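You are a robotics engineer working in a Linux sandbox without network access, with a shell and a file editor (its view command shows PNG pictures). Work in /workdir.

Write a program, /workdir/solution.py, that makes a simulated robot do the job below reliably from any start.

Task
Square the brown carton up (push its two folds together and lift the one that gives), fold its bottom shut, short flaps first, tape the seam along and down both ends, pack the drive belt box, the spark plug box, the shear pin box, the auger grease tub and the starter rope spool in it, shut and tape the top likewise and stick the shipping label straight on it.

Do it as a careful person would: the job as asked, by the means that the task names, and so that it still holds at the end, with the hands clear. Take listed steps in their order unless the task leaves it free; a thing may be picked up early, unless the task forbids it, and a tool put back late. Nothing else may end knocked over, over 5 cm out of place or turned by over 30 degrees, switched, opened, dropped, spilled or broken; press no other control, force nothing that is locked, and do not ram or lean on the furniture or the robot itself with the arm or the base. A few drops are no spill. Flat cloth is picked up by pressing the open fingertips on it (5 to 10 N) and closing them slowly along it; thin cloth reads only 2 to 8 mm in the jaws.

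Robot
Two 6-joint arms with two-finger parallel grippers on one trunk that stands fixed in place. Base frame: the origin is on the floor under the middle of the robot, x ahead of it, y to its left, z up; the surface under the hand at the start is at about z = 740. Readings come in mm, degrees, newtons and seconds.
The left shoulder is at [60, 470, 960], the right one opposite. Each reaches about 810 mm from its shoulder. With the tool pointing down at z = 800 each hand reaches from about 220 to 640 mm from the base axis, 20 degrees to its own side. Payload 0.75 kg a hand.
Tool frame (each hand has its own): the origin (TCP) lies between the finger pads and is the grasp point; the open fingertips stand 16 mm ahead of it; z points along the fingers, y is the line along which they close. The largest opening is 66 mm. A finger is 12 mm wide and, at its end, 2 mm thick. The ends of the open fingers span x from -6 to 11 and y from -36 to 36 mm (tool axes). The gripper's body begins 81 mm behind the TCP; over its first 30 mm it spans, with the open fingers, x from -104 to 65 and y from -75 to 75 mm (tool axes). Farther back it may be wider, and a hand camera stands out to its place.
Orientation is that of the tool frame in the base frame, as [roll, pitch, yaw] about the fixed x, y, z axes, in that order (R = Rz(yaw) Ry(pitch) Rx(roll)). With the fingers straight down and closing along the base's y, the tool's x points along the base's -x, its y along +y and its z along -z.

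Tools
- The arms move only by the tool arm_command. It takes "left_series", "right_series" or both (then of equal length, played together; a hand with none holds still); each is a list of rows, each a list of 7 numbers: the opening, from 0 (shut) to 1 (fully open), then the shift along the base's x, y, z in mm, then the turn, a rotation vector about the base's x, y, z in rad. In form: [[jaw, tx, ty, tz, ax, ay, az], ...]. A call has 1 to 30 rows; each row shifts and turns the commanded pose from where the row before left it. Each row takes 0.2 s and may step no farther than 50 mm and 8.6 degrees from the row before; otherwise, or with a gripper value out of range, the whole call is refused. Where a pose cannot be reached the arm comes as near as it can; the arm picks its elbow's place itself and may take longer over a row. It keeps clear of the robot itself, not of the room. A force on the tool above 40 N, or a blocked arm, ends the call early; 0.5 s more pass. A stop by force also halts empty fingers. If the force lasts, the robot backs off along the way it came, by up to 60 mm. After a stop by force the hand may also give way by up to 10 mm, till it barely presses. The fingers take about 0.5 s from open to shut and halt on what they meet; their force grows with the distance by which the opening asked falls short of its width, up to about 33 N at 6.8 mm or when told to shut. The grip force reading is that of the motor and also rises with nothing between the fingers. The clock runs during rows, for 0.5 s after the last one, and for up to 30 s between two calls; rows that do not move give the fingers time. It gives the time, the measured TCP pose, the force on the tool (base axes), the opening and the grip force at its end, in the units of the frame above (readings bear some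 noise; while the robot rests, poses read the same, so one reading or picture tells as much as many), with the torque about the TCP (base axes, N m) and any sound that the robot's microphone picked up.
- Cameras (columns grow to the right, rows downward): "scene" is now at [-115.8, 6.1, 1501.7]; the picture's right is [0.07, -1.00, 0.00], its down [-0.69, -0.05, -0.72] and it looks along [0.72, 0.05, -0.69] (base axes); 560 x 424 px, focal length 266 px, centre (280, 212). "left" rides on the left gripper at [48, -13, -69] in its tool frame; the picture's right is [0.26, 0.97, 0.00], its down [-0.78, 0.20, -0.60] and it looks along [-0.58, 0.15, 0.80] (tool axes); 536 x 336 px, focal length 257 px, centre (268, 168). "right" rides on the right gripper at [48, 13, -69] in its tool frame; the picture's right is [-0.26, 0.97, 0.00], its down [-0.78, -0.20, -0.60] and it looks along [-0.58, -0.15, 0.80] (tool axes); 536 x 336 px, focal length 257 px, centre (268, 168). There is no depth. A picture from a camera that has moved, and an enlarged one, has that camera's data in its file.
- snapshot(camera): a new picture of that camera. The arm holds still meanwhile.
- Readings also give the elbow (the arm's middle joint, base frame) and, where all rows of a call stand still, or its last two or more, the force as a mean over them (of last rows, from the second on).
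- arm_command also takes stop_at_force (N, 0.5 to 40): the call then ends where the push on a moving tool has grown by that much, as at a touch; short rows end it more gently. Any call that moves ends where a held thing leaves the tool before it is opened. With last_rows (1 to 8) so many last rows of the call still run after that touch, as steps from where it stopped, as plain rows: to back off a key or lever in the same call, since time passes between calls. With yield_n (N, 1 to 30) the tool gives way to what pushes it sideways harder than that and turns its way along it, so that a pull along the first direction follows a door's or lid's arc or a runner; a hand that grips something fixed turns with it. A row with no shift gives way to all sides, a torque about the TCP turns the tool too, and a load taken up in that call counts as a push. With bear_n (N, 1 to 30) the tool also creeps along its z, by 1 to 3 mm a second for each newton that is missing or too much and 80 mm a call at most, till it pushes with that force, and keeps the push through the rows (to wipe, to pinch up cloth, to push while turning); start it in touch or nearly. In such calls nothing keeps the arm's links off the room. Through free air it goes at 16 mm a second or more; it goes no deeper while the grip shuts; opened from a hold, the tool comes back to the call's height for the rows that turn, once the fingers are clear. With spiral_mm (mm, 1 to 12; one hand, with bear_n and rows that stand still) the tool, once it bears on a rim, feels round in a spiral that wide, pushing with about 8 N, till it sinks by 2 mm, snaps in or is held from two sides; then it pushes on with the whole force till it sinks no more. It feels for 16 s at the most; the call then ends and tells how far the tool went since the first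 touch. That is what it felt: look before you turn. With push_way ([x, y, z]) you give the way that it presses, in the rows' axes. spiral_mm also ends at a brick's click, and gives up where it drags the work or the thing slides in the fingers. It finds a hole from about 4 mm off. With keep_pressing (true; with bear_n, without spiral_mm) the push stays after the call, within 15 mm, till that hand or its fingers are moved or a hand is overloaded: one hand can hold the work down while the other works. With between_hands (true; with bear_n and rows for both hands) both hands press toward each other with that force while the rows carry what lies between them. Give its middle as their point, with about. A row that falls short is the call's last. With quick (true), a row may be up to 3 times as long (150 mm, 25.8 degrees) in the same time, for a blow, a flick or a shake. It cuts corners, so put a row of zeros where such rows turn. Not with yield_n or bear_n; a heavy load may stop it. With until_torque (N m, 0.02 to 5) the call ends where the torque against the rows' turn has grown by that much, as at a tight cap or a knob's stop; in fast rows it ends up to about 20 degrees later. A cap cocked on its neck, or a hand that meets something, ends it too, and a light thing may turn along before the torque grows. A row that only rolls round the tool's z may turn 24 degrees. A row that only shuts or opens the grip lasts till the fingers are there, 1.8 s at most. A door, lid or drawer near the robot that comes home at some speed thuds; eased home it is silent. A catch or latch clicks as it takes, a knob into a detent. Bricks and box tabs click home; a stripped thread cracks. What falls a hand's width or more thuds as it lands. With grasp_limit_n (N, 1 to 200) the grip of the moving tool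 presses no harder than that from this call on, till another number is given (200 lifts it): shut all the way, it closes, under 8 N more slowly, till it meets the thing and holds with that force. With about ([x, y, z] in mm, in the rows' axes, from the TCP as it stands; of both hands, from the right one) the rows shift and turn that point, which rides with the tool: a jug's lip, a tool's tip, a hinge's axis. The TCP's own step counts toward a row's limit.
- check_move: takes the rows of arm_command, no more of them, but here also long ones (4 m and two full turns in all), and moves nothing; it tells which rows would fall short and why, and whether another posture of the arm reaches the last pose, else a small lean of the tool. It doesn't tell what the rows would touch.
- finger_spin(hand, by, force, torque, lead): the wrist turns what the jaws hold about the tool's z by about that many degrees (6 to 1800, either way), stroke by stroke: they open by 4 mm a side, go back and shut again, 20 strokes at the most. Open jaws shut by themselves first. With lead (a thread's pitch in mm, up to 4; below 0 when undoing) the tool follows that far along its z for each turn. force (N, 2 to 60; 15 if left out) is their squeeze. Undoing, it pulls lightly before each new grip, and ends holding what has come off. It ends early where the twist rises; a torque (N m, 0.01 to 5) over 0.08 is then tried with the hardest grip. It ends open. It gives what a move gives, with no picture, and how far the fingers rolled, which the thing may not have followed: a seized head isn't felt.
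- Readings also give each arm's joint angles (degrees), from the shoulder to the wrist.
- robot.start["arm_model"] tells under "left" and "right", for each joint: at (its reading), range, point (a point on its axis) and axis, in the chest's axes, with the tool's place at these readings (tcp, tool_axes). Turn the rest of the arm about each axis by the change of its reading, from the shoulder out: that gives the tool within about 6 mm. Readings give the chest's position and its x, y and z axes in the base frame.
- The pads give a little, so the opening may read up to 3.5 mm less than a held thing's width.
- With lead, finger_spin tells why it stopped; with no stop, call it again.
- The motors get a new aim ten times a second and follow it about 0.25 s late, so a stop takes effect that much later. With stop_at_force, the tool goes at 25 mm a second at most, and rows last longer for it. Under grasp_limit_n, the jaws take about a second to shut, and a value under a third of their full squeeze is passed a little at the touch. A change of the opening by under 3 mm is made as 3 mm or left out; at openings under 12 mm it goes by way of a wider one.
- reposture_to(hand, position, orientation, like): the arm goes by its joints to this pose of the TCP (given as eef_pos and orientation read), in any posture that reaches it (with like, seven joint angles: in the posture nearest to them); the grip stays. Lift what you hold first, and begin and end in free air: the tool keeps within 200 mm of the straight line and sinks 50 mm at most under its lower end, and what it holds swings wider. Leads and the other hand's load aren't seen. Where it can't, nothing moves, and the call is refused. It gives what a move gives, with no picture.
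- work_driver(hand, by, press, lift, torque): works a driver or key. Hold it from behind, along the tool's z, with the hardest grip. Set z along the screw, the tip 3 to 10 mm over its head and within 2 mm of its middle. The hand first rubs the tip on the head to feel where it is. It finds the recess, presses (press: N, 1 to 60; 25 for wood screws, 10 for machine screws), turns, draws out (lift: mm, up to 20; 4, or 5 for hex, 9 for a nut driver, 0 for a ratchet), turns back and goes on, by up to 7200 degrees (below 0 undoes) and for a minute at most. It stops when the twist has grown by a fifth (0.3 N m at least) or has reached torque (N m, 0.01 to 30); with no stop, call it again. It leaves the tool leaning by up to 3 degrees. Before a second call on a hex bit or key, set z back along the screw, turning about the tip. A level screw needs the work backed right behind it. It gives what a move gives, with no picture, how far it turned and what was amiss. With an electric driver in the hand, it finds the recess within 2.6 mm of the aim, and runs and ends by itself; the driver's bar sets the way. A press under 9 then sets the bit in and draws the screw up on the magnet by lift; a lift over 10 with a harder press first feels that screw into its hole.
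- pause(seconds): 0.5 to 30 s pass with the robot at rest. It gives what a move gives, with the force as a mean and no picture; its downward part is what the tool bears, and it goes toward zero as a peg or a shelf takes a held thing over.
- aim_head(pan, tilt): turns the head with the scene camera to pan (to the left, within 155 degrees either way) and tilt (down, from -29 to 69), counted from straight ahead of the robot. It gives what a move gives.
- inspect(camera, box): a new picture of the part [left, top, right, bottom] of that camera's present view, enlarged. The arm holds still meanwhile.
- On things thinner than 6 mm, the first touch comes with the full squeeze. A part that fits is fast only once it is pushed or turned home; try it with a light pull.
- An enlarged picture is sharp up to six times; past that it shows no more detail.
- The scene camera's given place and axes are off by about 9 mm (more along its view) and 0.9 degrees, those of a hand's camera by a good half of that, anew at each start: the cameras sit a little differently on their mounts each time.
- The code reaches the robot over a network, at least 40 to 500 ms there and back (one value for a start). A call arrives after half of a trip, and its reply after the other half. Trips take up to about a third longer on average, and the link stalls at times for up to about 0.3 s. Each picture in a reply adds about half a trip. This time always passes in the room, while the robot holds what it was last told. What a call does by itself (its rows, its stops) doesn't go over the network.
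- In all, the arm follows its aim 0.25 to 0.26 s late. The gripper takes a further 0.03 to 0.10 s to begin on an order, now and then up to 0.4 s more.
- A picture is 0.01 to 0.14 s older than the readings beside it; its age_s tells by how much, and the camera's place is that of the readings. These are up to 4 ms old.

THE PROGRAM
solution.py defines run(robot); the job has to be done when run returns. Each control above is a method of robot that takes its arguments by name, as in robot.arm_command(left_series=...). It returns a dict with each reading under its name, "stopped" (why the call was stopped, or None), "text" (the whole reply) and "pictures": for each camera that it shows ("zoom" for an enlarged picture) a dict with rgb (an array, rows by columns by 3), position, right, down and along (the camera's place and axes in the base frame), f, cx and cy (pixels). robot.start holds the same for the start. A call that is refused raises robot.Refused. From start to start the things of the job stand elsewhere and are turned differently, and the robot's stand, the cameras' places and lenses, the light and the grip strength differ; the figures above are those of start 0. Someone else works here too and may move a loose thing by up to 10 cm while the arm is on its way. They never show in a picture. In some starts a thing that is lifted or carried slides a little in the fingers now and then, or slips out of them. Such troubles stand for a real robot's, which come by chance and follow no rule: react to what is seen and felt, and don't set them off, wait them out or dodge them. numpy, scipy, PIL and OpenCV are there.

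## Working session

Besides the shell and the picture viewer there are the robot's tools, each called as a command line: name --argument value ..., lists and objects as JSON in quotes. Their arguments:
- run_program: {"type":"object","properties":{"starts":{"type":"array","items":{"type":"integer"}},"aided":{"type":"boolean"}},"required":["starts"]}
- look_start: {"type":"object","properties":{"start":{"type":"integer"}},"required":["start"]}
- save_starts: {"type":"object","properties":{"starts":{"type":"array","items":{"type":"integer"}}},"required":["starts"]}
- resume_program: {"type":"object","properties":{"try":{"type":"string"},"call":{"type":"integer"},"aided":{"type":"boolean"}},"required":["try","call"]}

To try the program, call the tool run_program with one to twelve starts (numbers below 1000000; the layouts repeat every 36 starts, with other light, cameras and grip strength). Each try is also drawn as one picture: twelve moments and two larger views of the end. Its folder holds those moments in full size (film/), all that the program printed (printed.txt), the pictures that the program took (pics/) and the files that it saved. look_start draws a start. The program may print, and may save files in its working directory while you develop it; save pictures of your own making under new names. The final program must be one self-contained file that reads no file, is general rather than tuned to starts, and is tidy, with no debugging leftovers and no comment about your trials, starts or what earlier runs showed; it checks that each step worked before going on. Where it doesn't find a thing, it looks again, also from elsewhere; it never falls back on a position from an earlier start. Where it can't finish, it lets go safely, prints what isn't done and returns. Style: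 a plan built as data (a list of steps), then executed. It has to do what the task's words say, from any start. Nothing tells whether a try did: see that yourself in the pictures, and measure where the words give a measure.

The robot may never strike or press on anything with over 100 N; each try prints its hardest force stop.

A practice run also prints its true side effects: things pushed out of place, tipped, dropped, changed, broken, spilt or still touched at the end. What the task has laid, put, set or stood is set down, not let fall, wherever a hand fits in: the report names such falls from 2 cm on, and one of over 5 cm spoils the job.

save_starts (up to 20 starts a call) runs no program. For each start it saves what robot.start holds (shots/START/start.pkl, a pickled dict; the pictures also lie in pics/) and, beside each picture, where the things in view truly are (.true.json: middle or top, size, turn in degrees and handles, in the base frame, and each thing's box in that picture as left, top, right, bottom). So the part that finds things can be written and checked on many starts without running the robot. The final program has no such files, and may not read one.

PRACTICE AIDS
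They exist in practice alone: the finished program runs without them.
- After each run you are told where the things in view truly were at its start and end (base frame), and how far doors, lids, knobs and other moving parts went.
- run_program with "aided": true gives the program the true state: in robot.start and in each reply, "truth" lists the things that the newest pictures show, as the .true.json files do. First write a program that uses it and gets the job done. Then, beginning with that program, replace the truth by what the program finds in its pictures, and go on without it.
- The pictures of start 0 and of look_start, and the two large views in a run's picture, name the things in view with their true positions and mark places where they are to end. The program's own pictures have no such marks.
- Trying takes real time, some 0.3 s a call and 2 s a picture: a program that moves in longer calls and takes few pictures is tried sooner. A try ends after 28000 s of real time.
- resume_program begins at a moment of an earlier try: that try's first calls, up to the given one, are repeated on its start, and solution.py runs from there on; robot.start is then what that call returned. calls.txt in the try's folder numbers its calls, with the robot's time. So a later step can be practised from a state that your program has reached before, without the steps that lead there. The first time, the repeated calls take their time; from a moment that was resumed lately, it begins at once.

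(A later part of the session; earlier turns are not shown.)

```bash
cd /workdir; cat b.sh; cat src/dev.py; cat src/c1.py; cat src/e10.py; cat src/e11.py; cat src/e14.py
```

```text
#!/bin/bash
# [R=try] b.sh parts...
cd /workdir; cat src/kin.py src/rig.py src/dev.py $(for a in "$@"; do echo src/$a.py; done) > solution.py
if [ -n "$R" ]; then python3 -c "
import base64,zlib,glob
print('STATES =',repr(base64.b64encode(zlib.compress(open(glob.glob('runs/$R*/states.pkl')[0],'rb').read()))))" >> solution.py; fi
python3 -c "import ast;ast.parse(open('solution.py').read())"

import pickle, time
np.set_printoptions(precision=1, suppress=True, linewidth=200)
def log(*a):
    with open('log.txt', 'a') as f: print(*a, file=f)
def short(name):
    return ''.join(w[0] for w in name.split()[2:]).upper()
def pproj(p, X):
    d = np.array(X, float) - p['position']; z = d @ p['along']
    return p['cx'] + p['f'] * (d @ p['right']) / z, p['cy'] + p['f'] * (d @ p['down']) / z
class Dev(Rig):
    def __init__(s, robot):
        super().__init__(robot); s.n = 0; s.T = {}; s.tag = 'start'; s.hist = []; s.shown = None
        s.jaw = {h: min(1.0, s.width(h) / 66) if s.reply[h + '_finger_force'] < 3 else 0.0 for h in HANDS}
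        s.states = {}; s.keep = {}
        if 'STATES' in globals() and 'MOCK' not in globals():
            import base64, zlib
            S = pickle.loads(zlib.decompress(base64.b64decode(STATES)))
            s.states = {t: v for t, v in S.items() if t <= s.reply['clock'] + 0.05}
            if s.states:
                t = max(s.states); log('state of', t); v = pickle.loads(s.states[t])
                s.aim = {h: Pose(*a) for h, a in v.pop('aim').items()}; s.__dict__.update(v)
        s.note()
    def call(s, name, **kw):
        r = super().call(name, **kw); s.n += 1
        for t in r.get('truth', []): s.T[t['name']] = t
        s.hist.append((s.n, name, s.tag, {k: v for k, v in r.items() if k != 'pictures'}))
        if 'short' in r['text']: log('   TEXT', [l for l in r['text'].split('\n') if 'short' in l][0][:200])
        return r
    def move(s, paths, **kw):
        r = super().move(paths, **kw)
        s.hist[-1][3]['cmd'] = {h: (follow(h, s.joints(h), [s.aim[h]])[0], s.lag[h], s.strain[h]) for h in HANDS if s.pressing[h]}
        s.note(list(paths) + [h for h in HANDS if h not in paths and (h in (kw.get('jaws') or {}) or h in (kw.get('push') or {}))]); return r
    def note(s, hs=()):
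        for t in s.reply.get('truth', []): s.T[t['name']] = t
        pickle.dump(s.hist, open('hist.pkl', 'wb'))
        s.states[s.reply['clock']] = pickle.dumps(dict(aim={h: (a.p, a.R) for h, a in s.aim.items()}, **{k: getattr(s, k) for k in ('lag', 'strain', 'jaw', 'pressing', 'load', 'T', 'keep')}))
        pickle.dump(s.states, open('states.pkl', 'wb'))
        o = f"#{s.n} t{s.reply['clock']:.0f} {s.tag}"
        for h in hs:
            m = s.read(h); c = s.aim[h]; I = lambda v: ' '.join('%d' % round(x) for x in v)
            o += f" |{h[0]} {I(m.p)} e {I(m.p - c.p)} F {I(s.force(h))} w{s.width(h):.0f}"
        if s.reply.get('stopped'): o += ' STOP ' + str(s.reply['stopped'])[:90]
        tr = s.reply.get('truth', [])
        w = ' '.join(f"{short(t['name'])}={t['now']:.0f}" for t in sorted(tr, key=lambda t: t['name']) if 'now' in t and 'carton' in t['name'] and abs(t['now']) > 2.2 and short(t['name']) != 'BW')
        for t in tr:
            if t['name'] in ('brown carton', 'red tape gun'): w += f" {t['name'].split()[-1][:3]} {' '.join('%d' % v for v in t['centre'])} y{t['yaw']:.0f} t{t['tilt']}"
        if w != s.shown: o += ' || ' + w
        s.shown = w
        for l in s.reply['text'].split('\n'):
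            if 'sound' in l.lower() or 'heard' in l.lower(): o += ' ' + l
        log(o)
    def wait(s, t):
        s.call('pause', seconds=t); s.note()
    def zoom(s, X, w, cam='scene'):
        if cam == 'scene':
            if not hasattr(s, 'sc'): s.sc = s.robot.start.get('pictures', {}).get('scene') or s.call('snapshot', camera=cam)['pictures'][cam]
            p = s.sc
        else: p = s.call('snapshot', camera=cam)['pictures'][cam]
        u, v = pproj(p, X); H, W = p['rgb'].shape[:2]
        u = np.clip(u, w, W - w); v = np.clip(v, w * H / W, H - w * H / W)
        s.call('inspect', camera=cam, box=[int(u - w), int(v - w * H / W), int(u + w), int(v + w * H / W)])
    def snap(s, cam):
        s.call('snapshot', camera=cam)
    def start(s, jaws=None, either_way=True, **paths):
        """choose postures for whole paths, fly to their first poses, give the paths"""
        plan = {h: s.posture_for(h, p, either_way) for h, p in paths.items()}
        log('   posture', {h: (q.round().astype(int).tolist(), round(ease(h, q, p))) for h, (p, q) in plan.items()})
        s.fly({h: (p[0], q) for h, (p, q) in plan.items()}, jaws)
        s.settle({h: p[0] for h, (p, q) in plan.items()}, tries=1)
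        return {h: p for h, (p, q) in plan.items()}
    def carton(s, flat=False):
        """frame: x = bottom to top, y = to the left wall, z = front to back; origin on the front wall's outer face"""
        V = {t['name'][13:]: t for t in s.reply['truth'] if t['name'].startswith('brown carton')}
        n = next(-vec(*V[k]['axis']) for k in ('left wall', 'back wall', 'right wall') if k in V)
        if flat: n[2] = 0
        k, sg = next((k, sg) for k, sg in (('front bottom flap', 1), ('front top flap', -1), ('back bottom flap', -1), ('back top flap', 1)) if k in V)
        u = sg * vec(*V[k]['axis']); n = unit(n); u = unit(u - n * (u @ n)); R = np.column_stack([n, u, np.cross(n, u)])
        if '' in V: return Pose(vec(*V['']['centre']) - 1.6 * R[:, 2], R)
        return Pose(vec(*V['inside']['top']) - R @ vec(-45, 0, 77.6), R)
    def angle(s):
        V = {t['name'][13:]: t for t in s.reply['truth'] if t['name'].startswith('brown carton')}
        return V['left wall']['now'] if 'left wall' in V else V['right wall']['now'] if 'right wall' in V else 180 - V['back wall']['now']
def finger_pose(point, R, side, width=66):
    return Pose(np.asarray(point, float) - TIP * R[:, 2] - side * (width / 2 + 1) * R[:, 1], R)
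def cosd(a): return np.cos(np.radians(a))
def sind(a): return np.sin(np.radians(a))
CAMS = {'left': Pose([48, -13, -69], np.column_stack([unit([0.26, 0.97, 0]), unit([-0.78, 0.20, -0.60]), unit([-0.58, 0.15, 0.80])])),
        'right': Pose([48, 13, -69], np.column_stack([unit([-0.26, 0.97, 0]), unit([-0.78, -0.20, -0.60]), unit([-0.58, -0.15, 0.80])]))}
def view_poses(hand, target, normal, ok=lambda P: True, n=6000, dist=(150, 260), floor=850):
    rng = np.random.default_rng(0); out = []
    c = CAMS[hand]; ray = unit(c.R @ vec(0, -0.35, 1))
    for _ in range(n):
        d = unit(normal + 0.7 * rng.normal(size=3)); r = rng.uniform(*dist)
        if d @ normal < 0.35: continue
        R = Rotation.align_vectors([-d], [ray])[0].as_matrix(); R = turn(d, rng.uniform(0, 360)) @ R
        P = Pose(target + r * d - R @ c.p, R)
        pts = P @ np.array([[0, 33, 16], [0, -33, 16], [-104, 75, -95], [-104, -75, -95], [65, 75, -95], [65, -75, -95], [0, 0, -200]], float)
        if pts[:, 2].min() < floor or not ok(pts): continue
        s = max([min(slack(q), abs(q[4]) - 10) for q in postures(hand, P)], default=-1)
        if s > 6: out.append((d @ normal, P))
    return [P for _, P in sorted(out, key=lambda t: -t[0])]
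def balls(hand, q, width=66):
    P, elbow, wrist = forward(hand, q)
    f = [[sx * (3 + .42 * min(d, 60)), sy * (width / 2 + .445 * min(d, 70)), 16 - d] for d in (3, 30, 60) for sx in (-1, 1) for sy in (-1, 1)]
    t = [[x, y, -96] for x in (-28, 28) for y in (-75, 75)] + [[-104, y, -96] for y in (-22, 22)] + [[65, 0, -80], [0, 0, -200]]
    return np.r_[P @ np.array(f + t, float), [(elbow + wrist) / 2 - 35 * Z, wrist - 40 * Z]]
def safe(hand, q):
    c = balls(hand, q); s = 1 if hand == 'left' else -1
    return c[:, 2].min() > 875 and c[:, 0].max() < 660 and (s * c[:, 1]).min() > -200 and np.hypot(c[:, 0] - 60, c[:, 1] - 470 * s).min() > 150 and c[:, 0].min() > 90
def sample(hand, rng, sign, n):
    out = []; s = 1 if hand == 'left' else -1
    while len(out) < n:
        q = vec(rng.uniform(0, 80), rng.uniform(-25, 60), rng.uniform(35, 140), rng.uniform(-100, 100), sign * rng.uniform(15, 100), rng.uniform(-165, 165))
        if not safe(hand, q): continue
        C = forward(hand, q)[0] @ CAMS[hand]; d = unit(C.R @ vec(0, -0.25, 1))
        if d[2] > -0.65: continue
        t = (C.p[2] - 740) / -d[2]; g = C.p + t * d
        if 190 < t < 430 and 290 < g[0] < 620 and -330 < g[1] < 520: out.append(q)
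    return out
def run(robot):
    b = Dev(robot); rng = np.random.default_rng(1); data = dict(start={k: v for k, v in robot.start.items() if k != 'pictures'}, scene=[], hand=[])
    home = vec(5, -15, 110, 0, 80, 0)
    b.fly({h: (forward(h, home)[0], home) for h in HANDS})
    b.call('aim_head', pan=0, tilt=52)
    p = b.call('snapshot', camera='scene')['pictures']['scene']; data['whole'] = p; data['truth'] = dict(b.T)
    for x in (330, 580):
        for y in (480, 160, -160, -480):
            u, v = pproj(p, [x, y, 740]); w = p['f'] * 0.21
            data['scene'].append(b.call('inspect', camera='scene', box=[int(u - w), int(v - w * .757), int(u + w), int(v + w * .757)])['pictures']['zoom'])
    data['truth'].update(b.T)
    for h in HANDS:
        for sign, n in ((1, 34), (-1, 14)):
            todo = sample(h, rng, sign, n)
            if sign < 0:
                b.fly({h: (forward(h, home)[0], home)}); q = vec(15, -15, 110, 0, -30, 0); b.fly({h: (forward(h, q)[0], q)})
            while todo:
                now = b.joints(h); todo.sort(key=lambda q: np.abs(q - now).max())
                k = next((i for i, q in enumerate(todo) if all(safe(h, now + (q - now) * t) for t in np.linspace(0.1, 1, 10))), None)
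                if k is None: break
                q = todo.pop(k); b.fly({h: (forward(h, q)[0], q)})
                r = b.call('snapshot', camera=h)
                data['hand'].append(dict(hand=h, before=now, q=b.joints(h), read=(b.read(h).p, b.read(h).R), pic=r['pictures'][h], force=b.force(h)))
        q = vec(15, -15, 110, 0, -30, 0); b.fly({h: (forward(h, q)[0], q)}); b.fly({h: (forward(h, home)[0], home)})
    pickle.dump(data, open('data.pkl', 'wb'))
def square(b):
    C = b.carton(True); n, u = C.R[:, 0], C.R[:, 1]
    P = lambda f, s, z: C @ vec(f, s, z)
    RL = lambda a: axes(-u * sind(a) - Z * cosd(a), u)
    RR = lambda a: axes(u * sind(a) - Z * cosd(a), u)
    hook = lambda p, a, w=66: Pose(p - RR(a) @ vec(0, -w / 2, TIP), RR(a))
    b.tag = 'above'
    b.start(jaws={'left': 0, 'right': 66}, either_way=False, left=[tip_pose(P(0, 126, 40), RL(25))], right=[hook(P(0, -276, 40), 20)])
    b.tag = 'down'
    b.move({'left': tip_pose(P(0, 126, 0), RL(25)), 'right': hook(P(0, -276, 0), 20)}, step=12)
    b.move({}, push={'left': -4 * Z, 'right': -4 * Z}, rest=2)
    b.move({'right': b.pose('right').shifted(7.5 * Z)}, rest=2)
    b.tag = 'in'
    b.move({'left': b.pose('left').shifted(-14 * u), 'right': b.pose('right').shifted(16 * u)}, step=6, push={'left': -3 * Z - 8 * u, 'right': 8 * u})
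    A = b.pose('left') @ vec(0, 0, TIP); D = b.pose('right') @ vec(0, -33, TIP)
    slide = lambda t: -0.7 * 150 * (1 - cosd(min(t, 86))) * u
    at = lambda t: D + 150 * (u * (1 - cosd(t)) + Z * (sind(t) - sind(2))) + slide(t)
    def toward(t):
        return unit(u * (220 + 150 * cosd(t)) - Z * 150 * sind(t))
    lean = lambda t: np.interp(t, [20, 90], [20, 25])
    b.tag = 'lift'
    for t, F in ((6, 12), (12, 12), (22, 10), (35, 7), (50, 5), (68, 5), (86, 5)):
        b.tag = f't{t}'
        b.move({'left': tip_pose(A + slide(t) + Z * (t > 20) * 2, RL(np.interp(t, [30, 75], [25, 36]))), 'right': hook(at(t), lean(t))}, step=8,
               push={'left': -F * (toward(t) @ u) * u, 'right': F * toward(t)})
    b.zoom(P(0, -100, 60), 100)
    b.tag = 'bear'
    b.move({}, push={'right': 4 * u - 14 * Z}, rest=2)
    b.tag = 'left out'
    b.move({'left': b.pose('left').shifted(70 * u + 30 * Z)})
    b.move({'left': b.pose('left').shifted(90 * u + 120 * Z)})
    for t in (95, 105, 120, 135):
        b.tag = f't{t}'
        b.move({'right': hook(at(t), 25)}, step=8, push={'right': 4 * u * (t < 110) - 14 * Z})
    b.zoom(P(0, -100, 60), 100)
    b.tag = 'back'
    b.move({'right': [hook(at(t), 25) for t in (120, 105, 90, 75)]}, step=12, push={'right': 0 * Z})
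    b.move({'right': b.pose('right').shifted(-20 * u + 50 * Z)})
    b.zoom(P(0, -100, 60), 100)
def run(robot):
    b = Dev(robot); b.wait(0.5)
    square(b)
def centre(b):
    C = b.carton(); t = b.angle()
    return Pose(C @ vec(0, -75 * cosd(t), 3.2 + 75 * sind(t)), C.R)
WORK = vec(350, -30, 0); SEAM = 145
def tumble(b):
    C = centre(b); n, u = C.R[:, 0], C.R[:, 1]
    if 'MOCK' in globals(): C = Pose(vec(377, -44, 818), C.R)
    t = 82
    H = C @ vec(-50.5, -75 * cosd(t), 75 * sind(t) + 1.6)
    d = n * cosd(35) + u * sind(35)
    G = tip_pose(H - 56 * n, axes(d, Z))
    hold = C.inv() @ G
    bent = G.turned(u, 10, H); bent = bent.turned(u, 10, bent.p)
    near = bent.shifted(-18 * Z * 0); far = near.shifted(-45 * near.R[:, 2])
    up = Pose(WORK + (740 + 126.5) * Z, turn(Z, SEAM + 90) @ turn(Y, 90))
    def mid(tilt, yaw, z, k):
        return Pose(vec(*(C.p + k * (up.p - C.p))[:2], 740 + z), turn(Z, yaw * wrap(SEAM + 90 - azimuth(n))) @ turn(u, tilt) @ C.R)
    keys = [mid(20, 0, 125, 0), mid(45, 0.1, 170, 0), mid(70, 0.45, 185, 0.4), mid(90, 1, 170, 1), up]
    b.tag = 'above'
    P = b.start(jaws={'right': 56}, right=[far.shifted(40 * Z), far, near] + [k @ hold for k in keys])['right']
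    b.tag = 'in'
    b.move({'right': P[1]}); b.settle({'right': P[1]})
    b.move({'right': P[2]}, step=15)
    b.tag = 'pinch'
    b.move({}, jaws={'right': 0}, rest=3)
    b.tag = 'carry'
    b.move({'right': P[3:7]}, step=20)
    b.move({'right': P[7]}, step=10, push={'right': -3 * Z})
    b.tag = 'out'
    b.move({}, jaws={'right': 40}, rest=3)
    b.move({'right': P[7].shifted(-50 * P[7].R[:, 2])})
def rim(b):
    """x along the seam toward near-left, z up, origin in the middle of the rim"""
    if 'MOCK' in globals(): return Pose(WORK + 917 * Z, turn(Z, SEAM))
    V = {t['name'][13:]: t for t in b.reply['truth'] if t['name'].startswith('brown carton')}
    V = {**{k[13:]: t for k, t in b.T.items() if k.startswith('brown carton')}, **V}
    C = centre(b)
    az = SEAM + wrap(azimuth(C.R[:, 1]) - SEAM, 180)
    return Pose(C.p + 50.5 * Z, turn(Z, az))
def flap_pose(W, out, half, drop, a, r, lean, along=0, side=0, close=None):
    """fingertip on the outer face of a flap whose wall faces `out`, bent in by a"""
    o = W.R @ out; t = np.cross(Z, o)
    H = W.p + o * half - drop * Z + along * t
    p = H + r * (Z * cosd(a) - o * sind(a)) + 3 * (o * cosd(a) + Z * sind(a))
    return tip_pose(p, turn(o, side) @ axes(-o * sind(lean) - Z * cosd(lean), o if close is None else close))
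def shorts(b):
    W = rim(b); log('rim', W.p, azimuth(W.R[:, 0]))
    out = {'left': X, 'right': -X}
    keys = [(-22, 95, 15), (-22, 64, 15), (0, 60, 15), (30, 58, 15), (60, 58, 15), (90, 52, 15), (100, 45, 15), (60, 55, 22), (15, 105, 22)]
    b.tag = 'short above'
    P = b.start(jaws={'left': 0, 'right': 0}, **{h: [flap_pose(W, out[h], 111.6, 4, *k, side=(h == 'right') * np.interp(k[0], [30, 90], [20, 5])) for k in keys] for h in HANDS})
    for i in range(1, len(keys)):
        b.tag = f'short {keys[i]}'
        b.move({h: P[h][i] for h in HANDS}, step=12)
        if i in (6, 8): b.zoom(W.p, 110)
def longs(b):
    W = rim(b); log('rim', W.p, azimuth(W.R[:, 0]))
    out = {'left': -Y, 'right': Y}
    keys = [(-25, 95, 45), (-15, 60, 45), (0, 58, 45), (15, 58, 45), (30, 58, 45), (45, 55, 45), (60, 52, 45), (75, 50, 42), (88, 50, 42)]
    b.tag = 'long above'
    b.move({h: b.pose(h).shifted(60 * Z + 50 * Y * (1 if h == 'left' else -1)) for h in HANDS})
    P = b.start(jaws={'left': 0, 'right': 0}, **{h: [flap_pose(W, out[h], 76.6, 0, *k, side=-20 if h == 'left' else 20) for k in keys] for h in HANDS})
    for i in range(1, len(keys)):
        b.tag = f'long {keys[i]}'
        if b.move({h: P[h][i] for h in HANDS}, step=12): break
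        if i in (4, 6, 8): b.zoom(W.p, 110)
def run(robot):
    b = Dev(robot); b.wait(0.5)
    tumble(b); shorts(b); longs(b)
def face_pose(W, out, half, drop, a, r, lean, along=0, side=0, face=1):
    """closed fingertips, closing along the hinge, camera inward, on the outer (1) or inner (-1) face of a flap"""
    o = W.R @ out; t = np.cross(Z, o)
    H = W.p + o * half - drop * Z + along * t
    p = H + r * (Z * cosd(a) - o * sind(a)) + face * 6 * (o * cosd(a) + Z * sind(a))
    return tip_pose(p, turn(o, side) @ axes(-o * sind(lean) - Z * cosd(lean), t))
def spread(b):
    W = rim(b); log('rim', W.p, azimuth(W.R[:, 0]))
    out = {'left': -Y, 'right': Y}
    keys = [(10, 105, 25), (16, 62, 25), (-10, 60, 25), (-40, 60, 25), (-65, 60, 25), (-90, 58, 25), (-60, 60, 25), (-30, 110, 25)]
    b.tag = 'spread above'
    b.move({h: b.pose(h).shifted(40 * Z + 60 * Y * (1 if h == 'left' else -1)) for h in HANDS})
    P = b.start(jaws={'left': 0, 'right': 0}, either_way=False, **{h: [face_pose(W, out[h], 76.6, 0, *k, side=-15 if h == 'left' else 10, face=-1) for k in keys] for h in HANDS})
    for i in range(1, len(keys)):
        b.tag = f'spread {keys[i]}'
        if b.move({h: P[h][i] for h in HANDS}, step=12): break
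        if i in (5, 7): b.zoom(W.p, 110)
def overbend(b):
    W = rim(b); log('rim', W.p, azimuth(W.R[:, 0]))
    out = {'left': X, 'right': -X}
    keys = [(-35, 125, 15), (10, 95, 15), (40, 58, 15), (70, 55, 15), (100, 55, 15), (120, 55, 8), (135, 55, 3), (150, 55, 0), (162, 55, -3), (130, 50, 5), (90, 45, 15), (20, 90, 15)]
    b.tag = 'short above'
    b.move({h: b.pose(h).shifted(90 * Y * (1 if h == 'left' else -1)) for h in HANDS})
    P = b.start(jaws={'left': 0, 'right': 0}, either_way=False, **{h: [face_pose(W, out[h], 111.6, 4, *k, side=(h == 'right') * 12) for k in keys] for h in HANDS})
    for i in range(1, len(keys)):
        b.tag = f'short {keys[i]}'
        b.move({h: P[h][i] for h in HANDS}, step=12)
        if i in (8, 11): b.zoom(W.p, 110)
def run(robot):
    b = Dev(robot); b.wait(0.5)
    spread(b); overbend(b)
```

```bash
cd /workdir; cat src/e15.py; cat src/gun.py; cat src/e17.py; cat src/e18.py; cat src/e20.py
```

```text
def longs2(b):
    W = rim(b); log('rim', W.p, azimuth(W.R[:, 0]))
    out = {'left': -Y, 'right': Y}
    keys = [(-45, 100, 45), (-35, 58, 45), (0, 55, 45), (15, 55, 45), (30, 55, 45), (45, 52, 45), (60, 50, 45), (75, 48, 42), (88, 48, 42), (40, 60, 45), (0, 110, 45)]
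    b.tag = 'long above'
    b.move({h: b.pose(h).shifted(30 * Z + 80 * Y * (1 if h == 'left' else -1)) for h in HANDS})
    P = b.start(jaws={'left': 0, 'right': 0}, **{h: [flap_pose(W, out[h], 76.6, 0, *k, side=-20 if h == 'left' else 20) for k in keys] for h in HANDS})
    for i in range(1, len(keys)):
        b.tag = f'long {keys[i]}'
        if b.move({h: P[h][i] for h in HANDS}, step=12): break
        if i in (8, 10): b.zoom(W.p, 110)
def press(b):
    W = rim(b); log('rim', W.p, azimuth(W.R[:, 0]))
    m = W.R[:, 0]; R = axes(-m * sind(30) - Z * cosd(30), W.R[:, 1])
    b.tag = 'press above'
    b.move({'right': b.pose('right').shifted(-170 * Y + 30 * Z)})
    P = b.start(jaws={'left': 66}, left=[tip_pose(W @ vec(35, 0, z), R) for z in (80, 3)])['left']
    b.tag = 'press'
    b.move({'left': P[1]}, step=10, push={'left': -12 * Z}, rest=2)
    b.zoom(W.p, 110); b.snap('left')
def run(robot):
    b = Dev(robot); b.wait(0.5)
    longs2(b); press(b)
    g = b.T.get('red tape gun'); log(g)
    if g: b.zoom(g['centre'], 60)
GRIP = Pose([-197, 33, -2], axes(-Z, Y))
def gun_lying(g):
    R = turn(Z, g['yaw']); return Pose(vec(*g['centre']) + R @ vec(141.5, -50.5, 0), R)
def use(p, motion, phi):
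    m = heading(motion); R = np.column_stack([-Z, -m, np.cross(-Z, -m)])
    return Pose(p, R @ turn(Z, -phi))
def take_gun(b):
    G = gun_lying(b.T['red tape gun']) @ GRIP
    b.fly('over gun', right=G.shifted(Z * 90), flip=False, jr=0.8)
    b.to('down', right=G.shifted(Z * 3), step=15)
    b.go('grip', jr=0, rest=3)
    b.by('lift', right=Z * 130, step=20, rest=3)
    return G
HELD = Pose([-199, 33, -2], axes(-Z + X, Y))
DROOP = 52; GRIP_A = -55
HELD = Pose([GRIP_A - 146.6, 33.5, -9.4], axes(X * sind(DROOP) - Z * cosd(DROOP), -Y))
def gun_lying(g):
    R = turn(Z, g['yaw']); return Pose(vec(*g['centre']) + R @ vec(141.5, -50.5, 0), R)
def use(W, x, z, phi, y=0):
    """tool pose for the roller centre at (x, y, z) in the rim frame; phi < 0 leans the handle ahead"""
    return W @ Pose([x, y, z], np.column_stack([-Z, -X, Y]) @ turn(Z, -phi)) @ HELD
def inhand(b):
    if 'MOCK' in globals(): return
    g = b.T['red tape gun']; P = b.pose('right').inv()
    log('   gun in tool: centre', P @ vec(*g['centre']), 'handle', P @ vec(*g['handles'][0]), 'tilt', g['tilt'])
def roller(b, W):
    if 'MOCK' in globals(): return ''
    g = b.T['red tape gun']; c, h = vec(*g['centre']), vec(*g['handles'][0]); P = b.pose('right')
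    G = P @ HELD.inv()
    return f"   roller read {W.inv() @ G.p} centre err {W.R.T @ (c - G @ vec(-141.5, 50.5, 0))} handle err {W.R.T @ (h - G @ vec(-234.5, 33.1, 0))} q {b.joints('right').round()}"
def take_gun(b):
    b.tag = 'gun look'
    if 'red tape gun' not in b.T and 'MOCK' not in globals():
        b.start(right=[Pose([330, -440, 980], axes(-Z, Y))], either_way=False); b.snap('right')
    G = gun_lying(b.T.get('red tape gun', dict(centre=[374, -416, 769], yaw=10)))
    P = G @ tip_pose(vec(GRIP_A - 141.5, 33.5, 753 - 769), axes(-Z, -Y))
    q5 = postures('right', P)[0][5]
    off = max(0, abs(q5) - 167) * np.sign(q5)
    P = P.turned(Z, off, P.p); log('q5', q5, off, postures('right', P)[0])
    b.tag = 'gun above'
    b.start(jaws={'right': 50}, either_way=False, right=[P.shifted(70 * Z), P])
    b.move({'right': P}, step=15); b.settle({'right': P}, within=1.5, tries=1)
    b.tag = 'grip'; b.move({}, jaws={'right': 0}, rest=4)
    b.load["right"] = 4.5; b.snap("right")
    arc = [P.shifted(P.R[:, 0] * 190 * (1 - cosd(t)) + Z * 190 * sind(t)) for t in (10, 20, 30, 40)]
    b.tag = 'gun lift'; b.move({'right': arc + [arc[-1].shifted(160 * Z)]}, step=20); inhand(b); b.snap('right')
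def tape_a(b, W):
    L = 113.2 + 12
    b.tag = 'gun over'
    b.start(either_way=False, right=[use(W, -L - 50, 50, 0), use(W, -L, -60, 0), use(W, 0, 14, -10)]); inhand(b)
    b.move({'right': use(W, -L - 20, -60, 0)}, step=15); b.settle({'right': use(W, -L - 20, -60, 0)}); log(roller(b, W))
    m = W.R[:, 0]
    b.tag = 'touch'; b.move({'right': use(W, -L, -60, 0)}, step=5, push={'right': 6 * m}, rest=2); log(roller(b, W))
    b.zoom(W @ vec(-L, 0, 0), 70)
    b.tag = 'up'; b.move({'right': use(W, -L, 0, 0)}, step=6, push={'right': 6 * m}); log(roller(b, W))
    b.tag = 'corner'; b.move({'right': use(W, -L + 4, 15, 0)}, step=4, push={'right': 4 * m}); log(roller(b, W))
    b.tag = 'corner2'; b.move({'right': use(W, -105, 14, 0)}, step=4, push={'right': 2 * m}); log(roller(b, W))
    b.tag = 'along'; b.move({'right': use(W, -20, 13.6, -5)}, step=8, push={'right': -8 * Z + 2 * m}); log(roller(b, W))
    b.zoom(W @ vec(-60, 0, 0), 70); b.snap('left')
def run(robot):
    b = Dev(robot); b.wait(0.5)
    if 'MOCK' in globals(): press(b)
    W = rim(b); log('rim', W.p, azimuth(W.R[:, 0]))
    take_gun(b); tape_a(b, W)
def true_gun(b):
    g = b.T['red tape gun']; c, h = vec(*g['centre']), vec(*g['handles'][0]); s0 = -b.pose('right').R[:, 1]
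    d = unit(c - h); w = unit(np.cross(d, s0)); t = np.cross(w, d)
    R = np.column_stack([d, t, w]) @ turn(Z, -np.degrees(np.arctan2(17.4, 93)))
    return Pose(c + R @ vec(141.5, -50.5, 0), R)
def refit(b):
    global HELD
    if 'MOCK' not in globals(): HELD = true_gun(b).inv() @ b.pose('right')
def where(b, W):
    if 'MOCK' in globals(): return
    G = W.inv() @ true_gun(b); H = true_gun(b).inv() @ b.pose('right')
    log('    roller', G.p, 'phi %.0f' % np.degrees(np.arcsin(G.R[0, 0])), 'tilt %.0f' % np.degrees(np.arcsin(G.R[1, 0])), 'droop %.0f' % np.degrees(np.arcsin(H.R[0, 2])), H.p, b.joints('right').round())
def tape(b, W):
    L = 113.2 + 12; m = W.R[:, 0]
    refit(b); b.tag = 'beside'
    b.move({'right': use(W, -L - 20, -60, 0)}, step=15); refit(b); b.settle({'right': use(W, -L - 20, -60, 0)}); where(b, W)
    b.tag = 'touch'; b.move({'right': use(W, -L, -60, 0)}, step=5, push={'right': 6 * m}, rest=2); where(b, W)
    b.tag = 'up'; b.move({'right': use(W, -L, 0, 0)}, step=6, push={'right': 6 * m}); where(b, W)
    b.tag = 'corner'; b.move({'right': use(W, -L + 4, 15, 0)}, step=4, push={'right': 4 * m}); where(b, W)
    b.tag = 'corner2'; b.move({'right': use(W, -105, 14, 0)}, step=4, push={'right': 2 * m}); where(b, W)
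    for x in (-80, -50, -15):
        b.tag = f'along {x}'; b.move({'right': use(W, x, 13.6, -5)}, step=8, push={'right': -8 * Z + 2 * m}); where(b, W)
        b.snap('left')
    b.tag = 'left away'
    b.move({'left': [b.pose('left').shifted(10 * Z), b.pose('left').shifted(40 * Z + 40 * m)]}, step=8)
    R = axes(W.R[:, 1] * sind(50) - Z * cosd(50), m)
    b.move({'left': b.pose('left').shifted(-120 * W.R[:, 1])}, jaws={'left': 0})
    P = b.start(left=[tip_pose(W @ vec(-20, -110, 50), R), tip_pose(W @ vec(-20, -55, 20), R), tip_pose(W @ vec(-20, -55, 4), R)])['left']
    b.tag = 'left hold'; b.move({'left': P[1:]}, step=12, push={'left': -15 * Z}, rest=2)
    b.zoom(W.p, 80); b.snap('left')
    for x, phi in ((20, -12), (50, -20), (80, -32), (108, -42)):
        b.tag = f'along {x}'; b.move({'right': use(W, x, 13.6, phi)}, step=8, push={'right': -8 * Z + 2 * m}); where(b, W)
    b.tag = 'edge'; b.move({'right': [use(W, 120, 12, -45), use(W, L + 2, 2, -45)]}, step=4, push={'right': -1 * Z}); where(b, W)
    b.tag = 'down'; b.move({'right': [use(W, L, -15, -48), use(W, L, -60, -48)]}, step=6, push={'right': -5 * m - 2 * Z}); where(b, W)
    b.zoom(W @ vec(L, 0, 0), 70)
    for phi in (-35, -25, -15):
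        b.tag = f'cut {phi}'; b.move({'right': use(W, L, -60, phi)}, step=6, turn_step=3, push={'right': -5 * m - 2 * Z}); where(b, W)
    b.zoom(W @ vec(L, 0, 0), 70)
    b.tag = 'off'; b.move({'right': use(W, L + 30, -65, -15)}, step=6); where(b, W)
    b.zoom(W @ vec(L, 0, 0), 70)
    b.move({'right': use(W, L + 40, 30, -15)}, step=10); where(b, W)
    b.zoom(W @ vec(L, 0, 0), 70)
    b.move({'left': b.pose('left').shifted(60 * Z)})
    b.start(left=[Pose(W @ vec(-170, -80, 60), axes(-Z + 0.8 * W.R[:, 1], m))]); b.snap('left')
def run(robot):
    b = Dev(robot); b.wait(0.5)
    if 'MOCK' in globals():
        press(b); b.start(either_way=False, right=[use(rim(b), -175, 50, 0), use(rim(b), -125, -60, 0), use(rim(b), 0, 14, -10)])
    W = rim(b); log('rim', W.p, azimuth(W.R[:, 0]))
    tape(b, W)
def run(robot):
    b = Dev(robot); b.wait(0.5)
    if 'MOCK' in globals():
        press(b); b.start(either_way=False, right=[use(rim(b), -175, 50, 0), use(rim(b), -125, -60, 0), use(rim(b), 0, 14, -10)])
    W = rim(b); m = W.R[:, 0]; L = 125.2
    b.move({}, push={'left': -20 * Z}, rest=1)
    refit(b); b.tag = 'beside'
    b.move({'right': use(W, -L - 15, -30, 57)}, step=15); refit(b); b.settle({'right': use(W, -L - 15, -30, 57)}); where(b, W)
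    b.tag = 'touch'; b.move({'right': use(W, -L, -30, 57)}, step=5, push={'right': 11 * m}, rest=2); where(b, W)
    b.tag = 'up'; b.move({'right': use(W, -L, 8, 57)}, step=4, push={'right': 11 * m}); where(b, W)
    b.tag = 'corner'; b.move({'right': [use(W, -L + 3, 16, 50), use(W, -108, 18, 36)]}, step=4, push={'right': 1 * m}); where(b, W)
    for x, phi in ((-100, 32), (-60, 22), (-30, 15)):
        b.tag = f'along {x}'; b.move({'right': use(W, x, 13.6, phi)}, step=6, push={'right': -9 * Z + 2 * m}); where(b, W)
    b.snap('left')
    b.tag = 'left away'
    b.move({'left': [b.pose('left').shifted(10 * Z), b.pose('left').shifted(40 * Z + 40 * m)]}, step=8)
    R = axes(W.R[:, 1] * sind(50) - Z * cosd(50), m)
    b.move({'left': b.pose('left').shifted(-120 * W.R[:, 1])}, jaws={'left': 0})
    P = b.start(left=[tip_pose(W @ vec(-20, -110, 50), R), tip_pose(W @ vec(-20, -55, 20), R), tip_pose(W @ vec(-20, -55, 4), R)])['left']
    b.tag = 'left hold'; b.move({'left': P[1:]}, step=12, push={'left': -15 * Z}, rest=2)
    for x, phi in ((20, -5), (60, -20), (105, -34)):
        b.tag = f'along {x}'; b.move({'right': use(W, x, 13.6, phi)}, step=6, push={'right': -9 * Z + 2 * m}); where(b, W)
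    b.tag = 'edge'; b.move({'right': [use(W, 120, 13, -38), use(W, L + 4, 2, -40)]}, step=4, push={'right': -1 * Z}); where(b, W)
    b.move({'left': b.pose('left').shifted(25 * Z)})
    b.tag = 'nudge'; b.move({'right': [use(W, L + 4, -12, -42), use(W, L - 70, -12, -44)]}, step=6); W = rim(b); m = W.R[:, 0]; where(b, W)
    b.move({'left': b.pose('left').shifted(-25 * Z - 15 * m)}, step=8, push={'left': -22 * Z}, rest=1)
    for z in (-12, -28, -42):
        b.tag = f'down {z}'; b.move({'right': use(W, L, z, -58)}, step=4, push={'right': -13 * m}, rest=1); where(b, W)
    b.tag = 'off'; b.move({'right': use(W, L + 25, -45, -50)}, step=6); where(b, W)
    for x, z, phi in ((L + 30, -40, -25), (L + 30, 0, -15), (L + 30, 50, -10), (L - 10, 100, -10)):
        b.tag = f'away {x} {z}'; b.move({'right': use(W, x, z, phi)}, step=10); where(b, W)
    b.move({'right': use(W, L - 100, 100, -10, y=150)}, step=20)
    b.zoom(W @ vec(L, 0, -20), 46)
```

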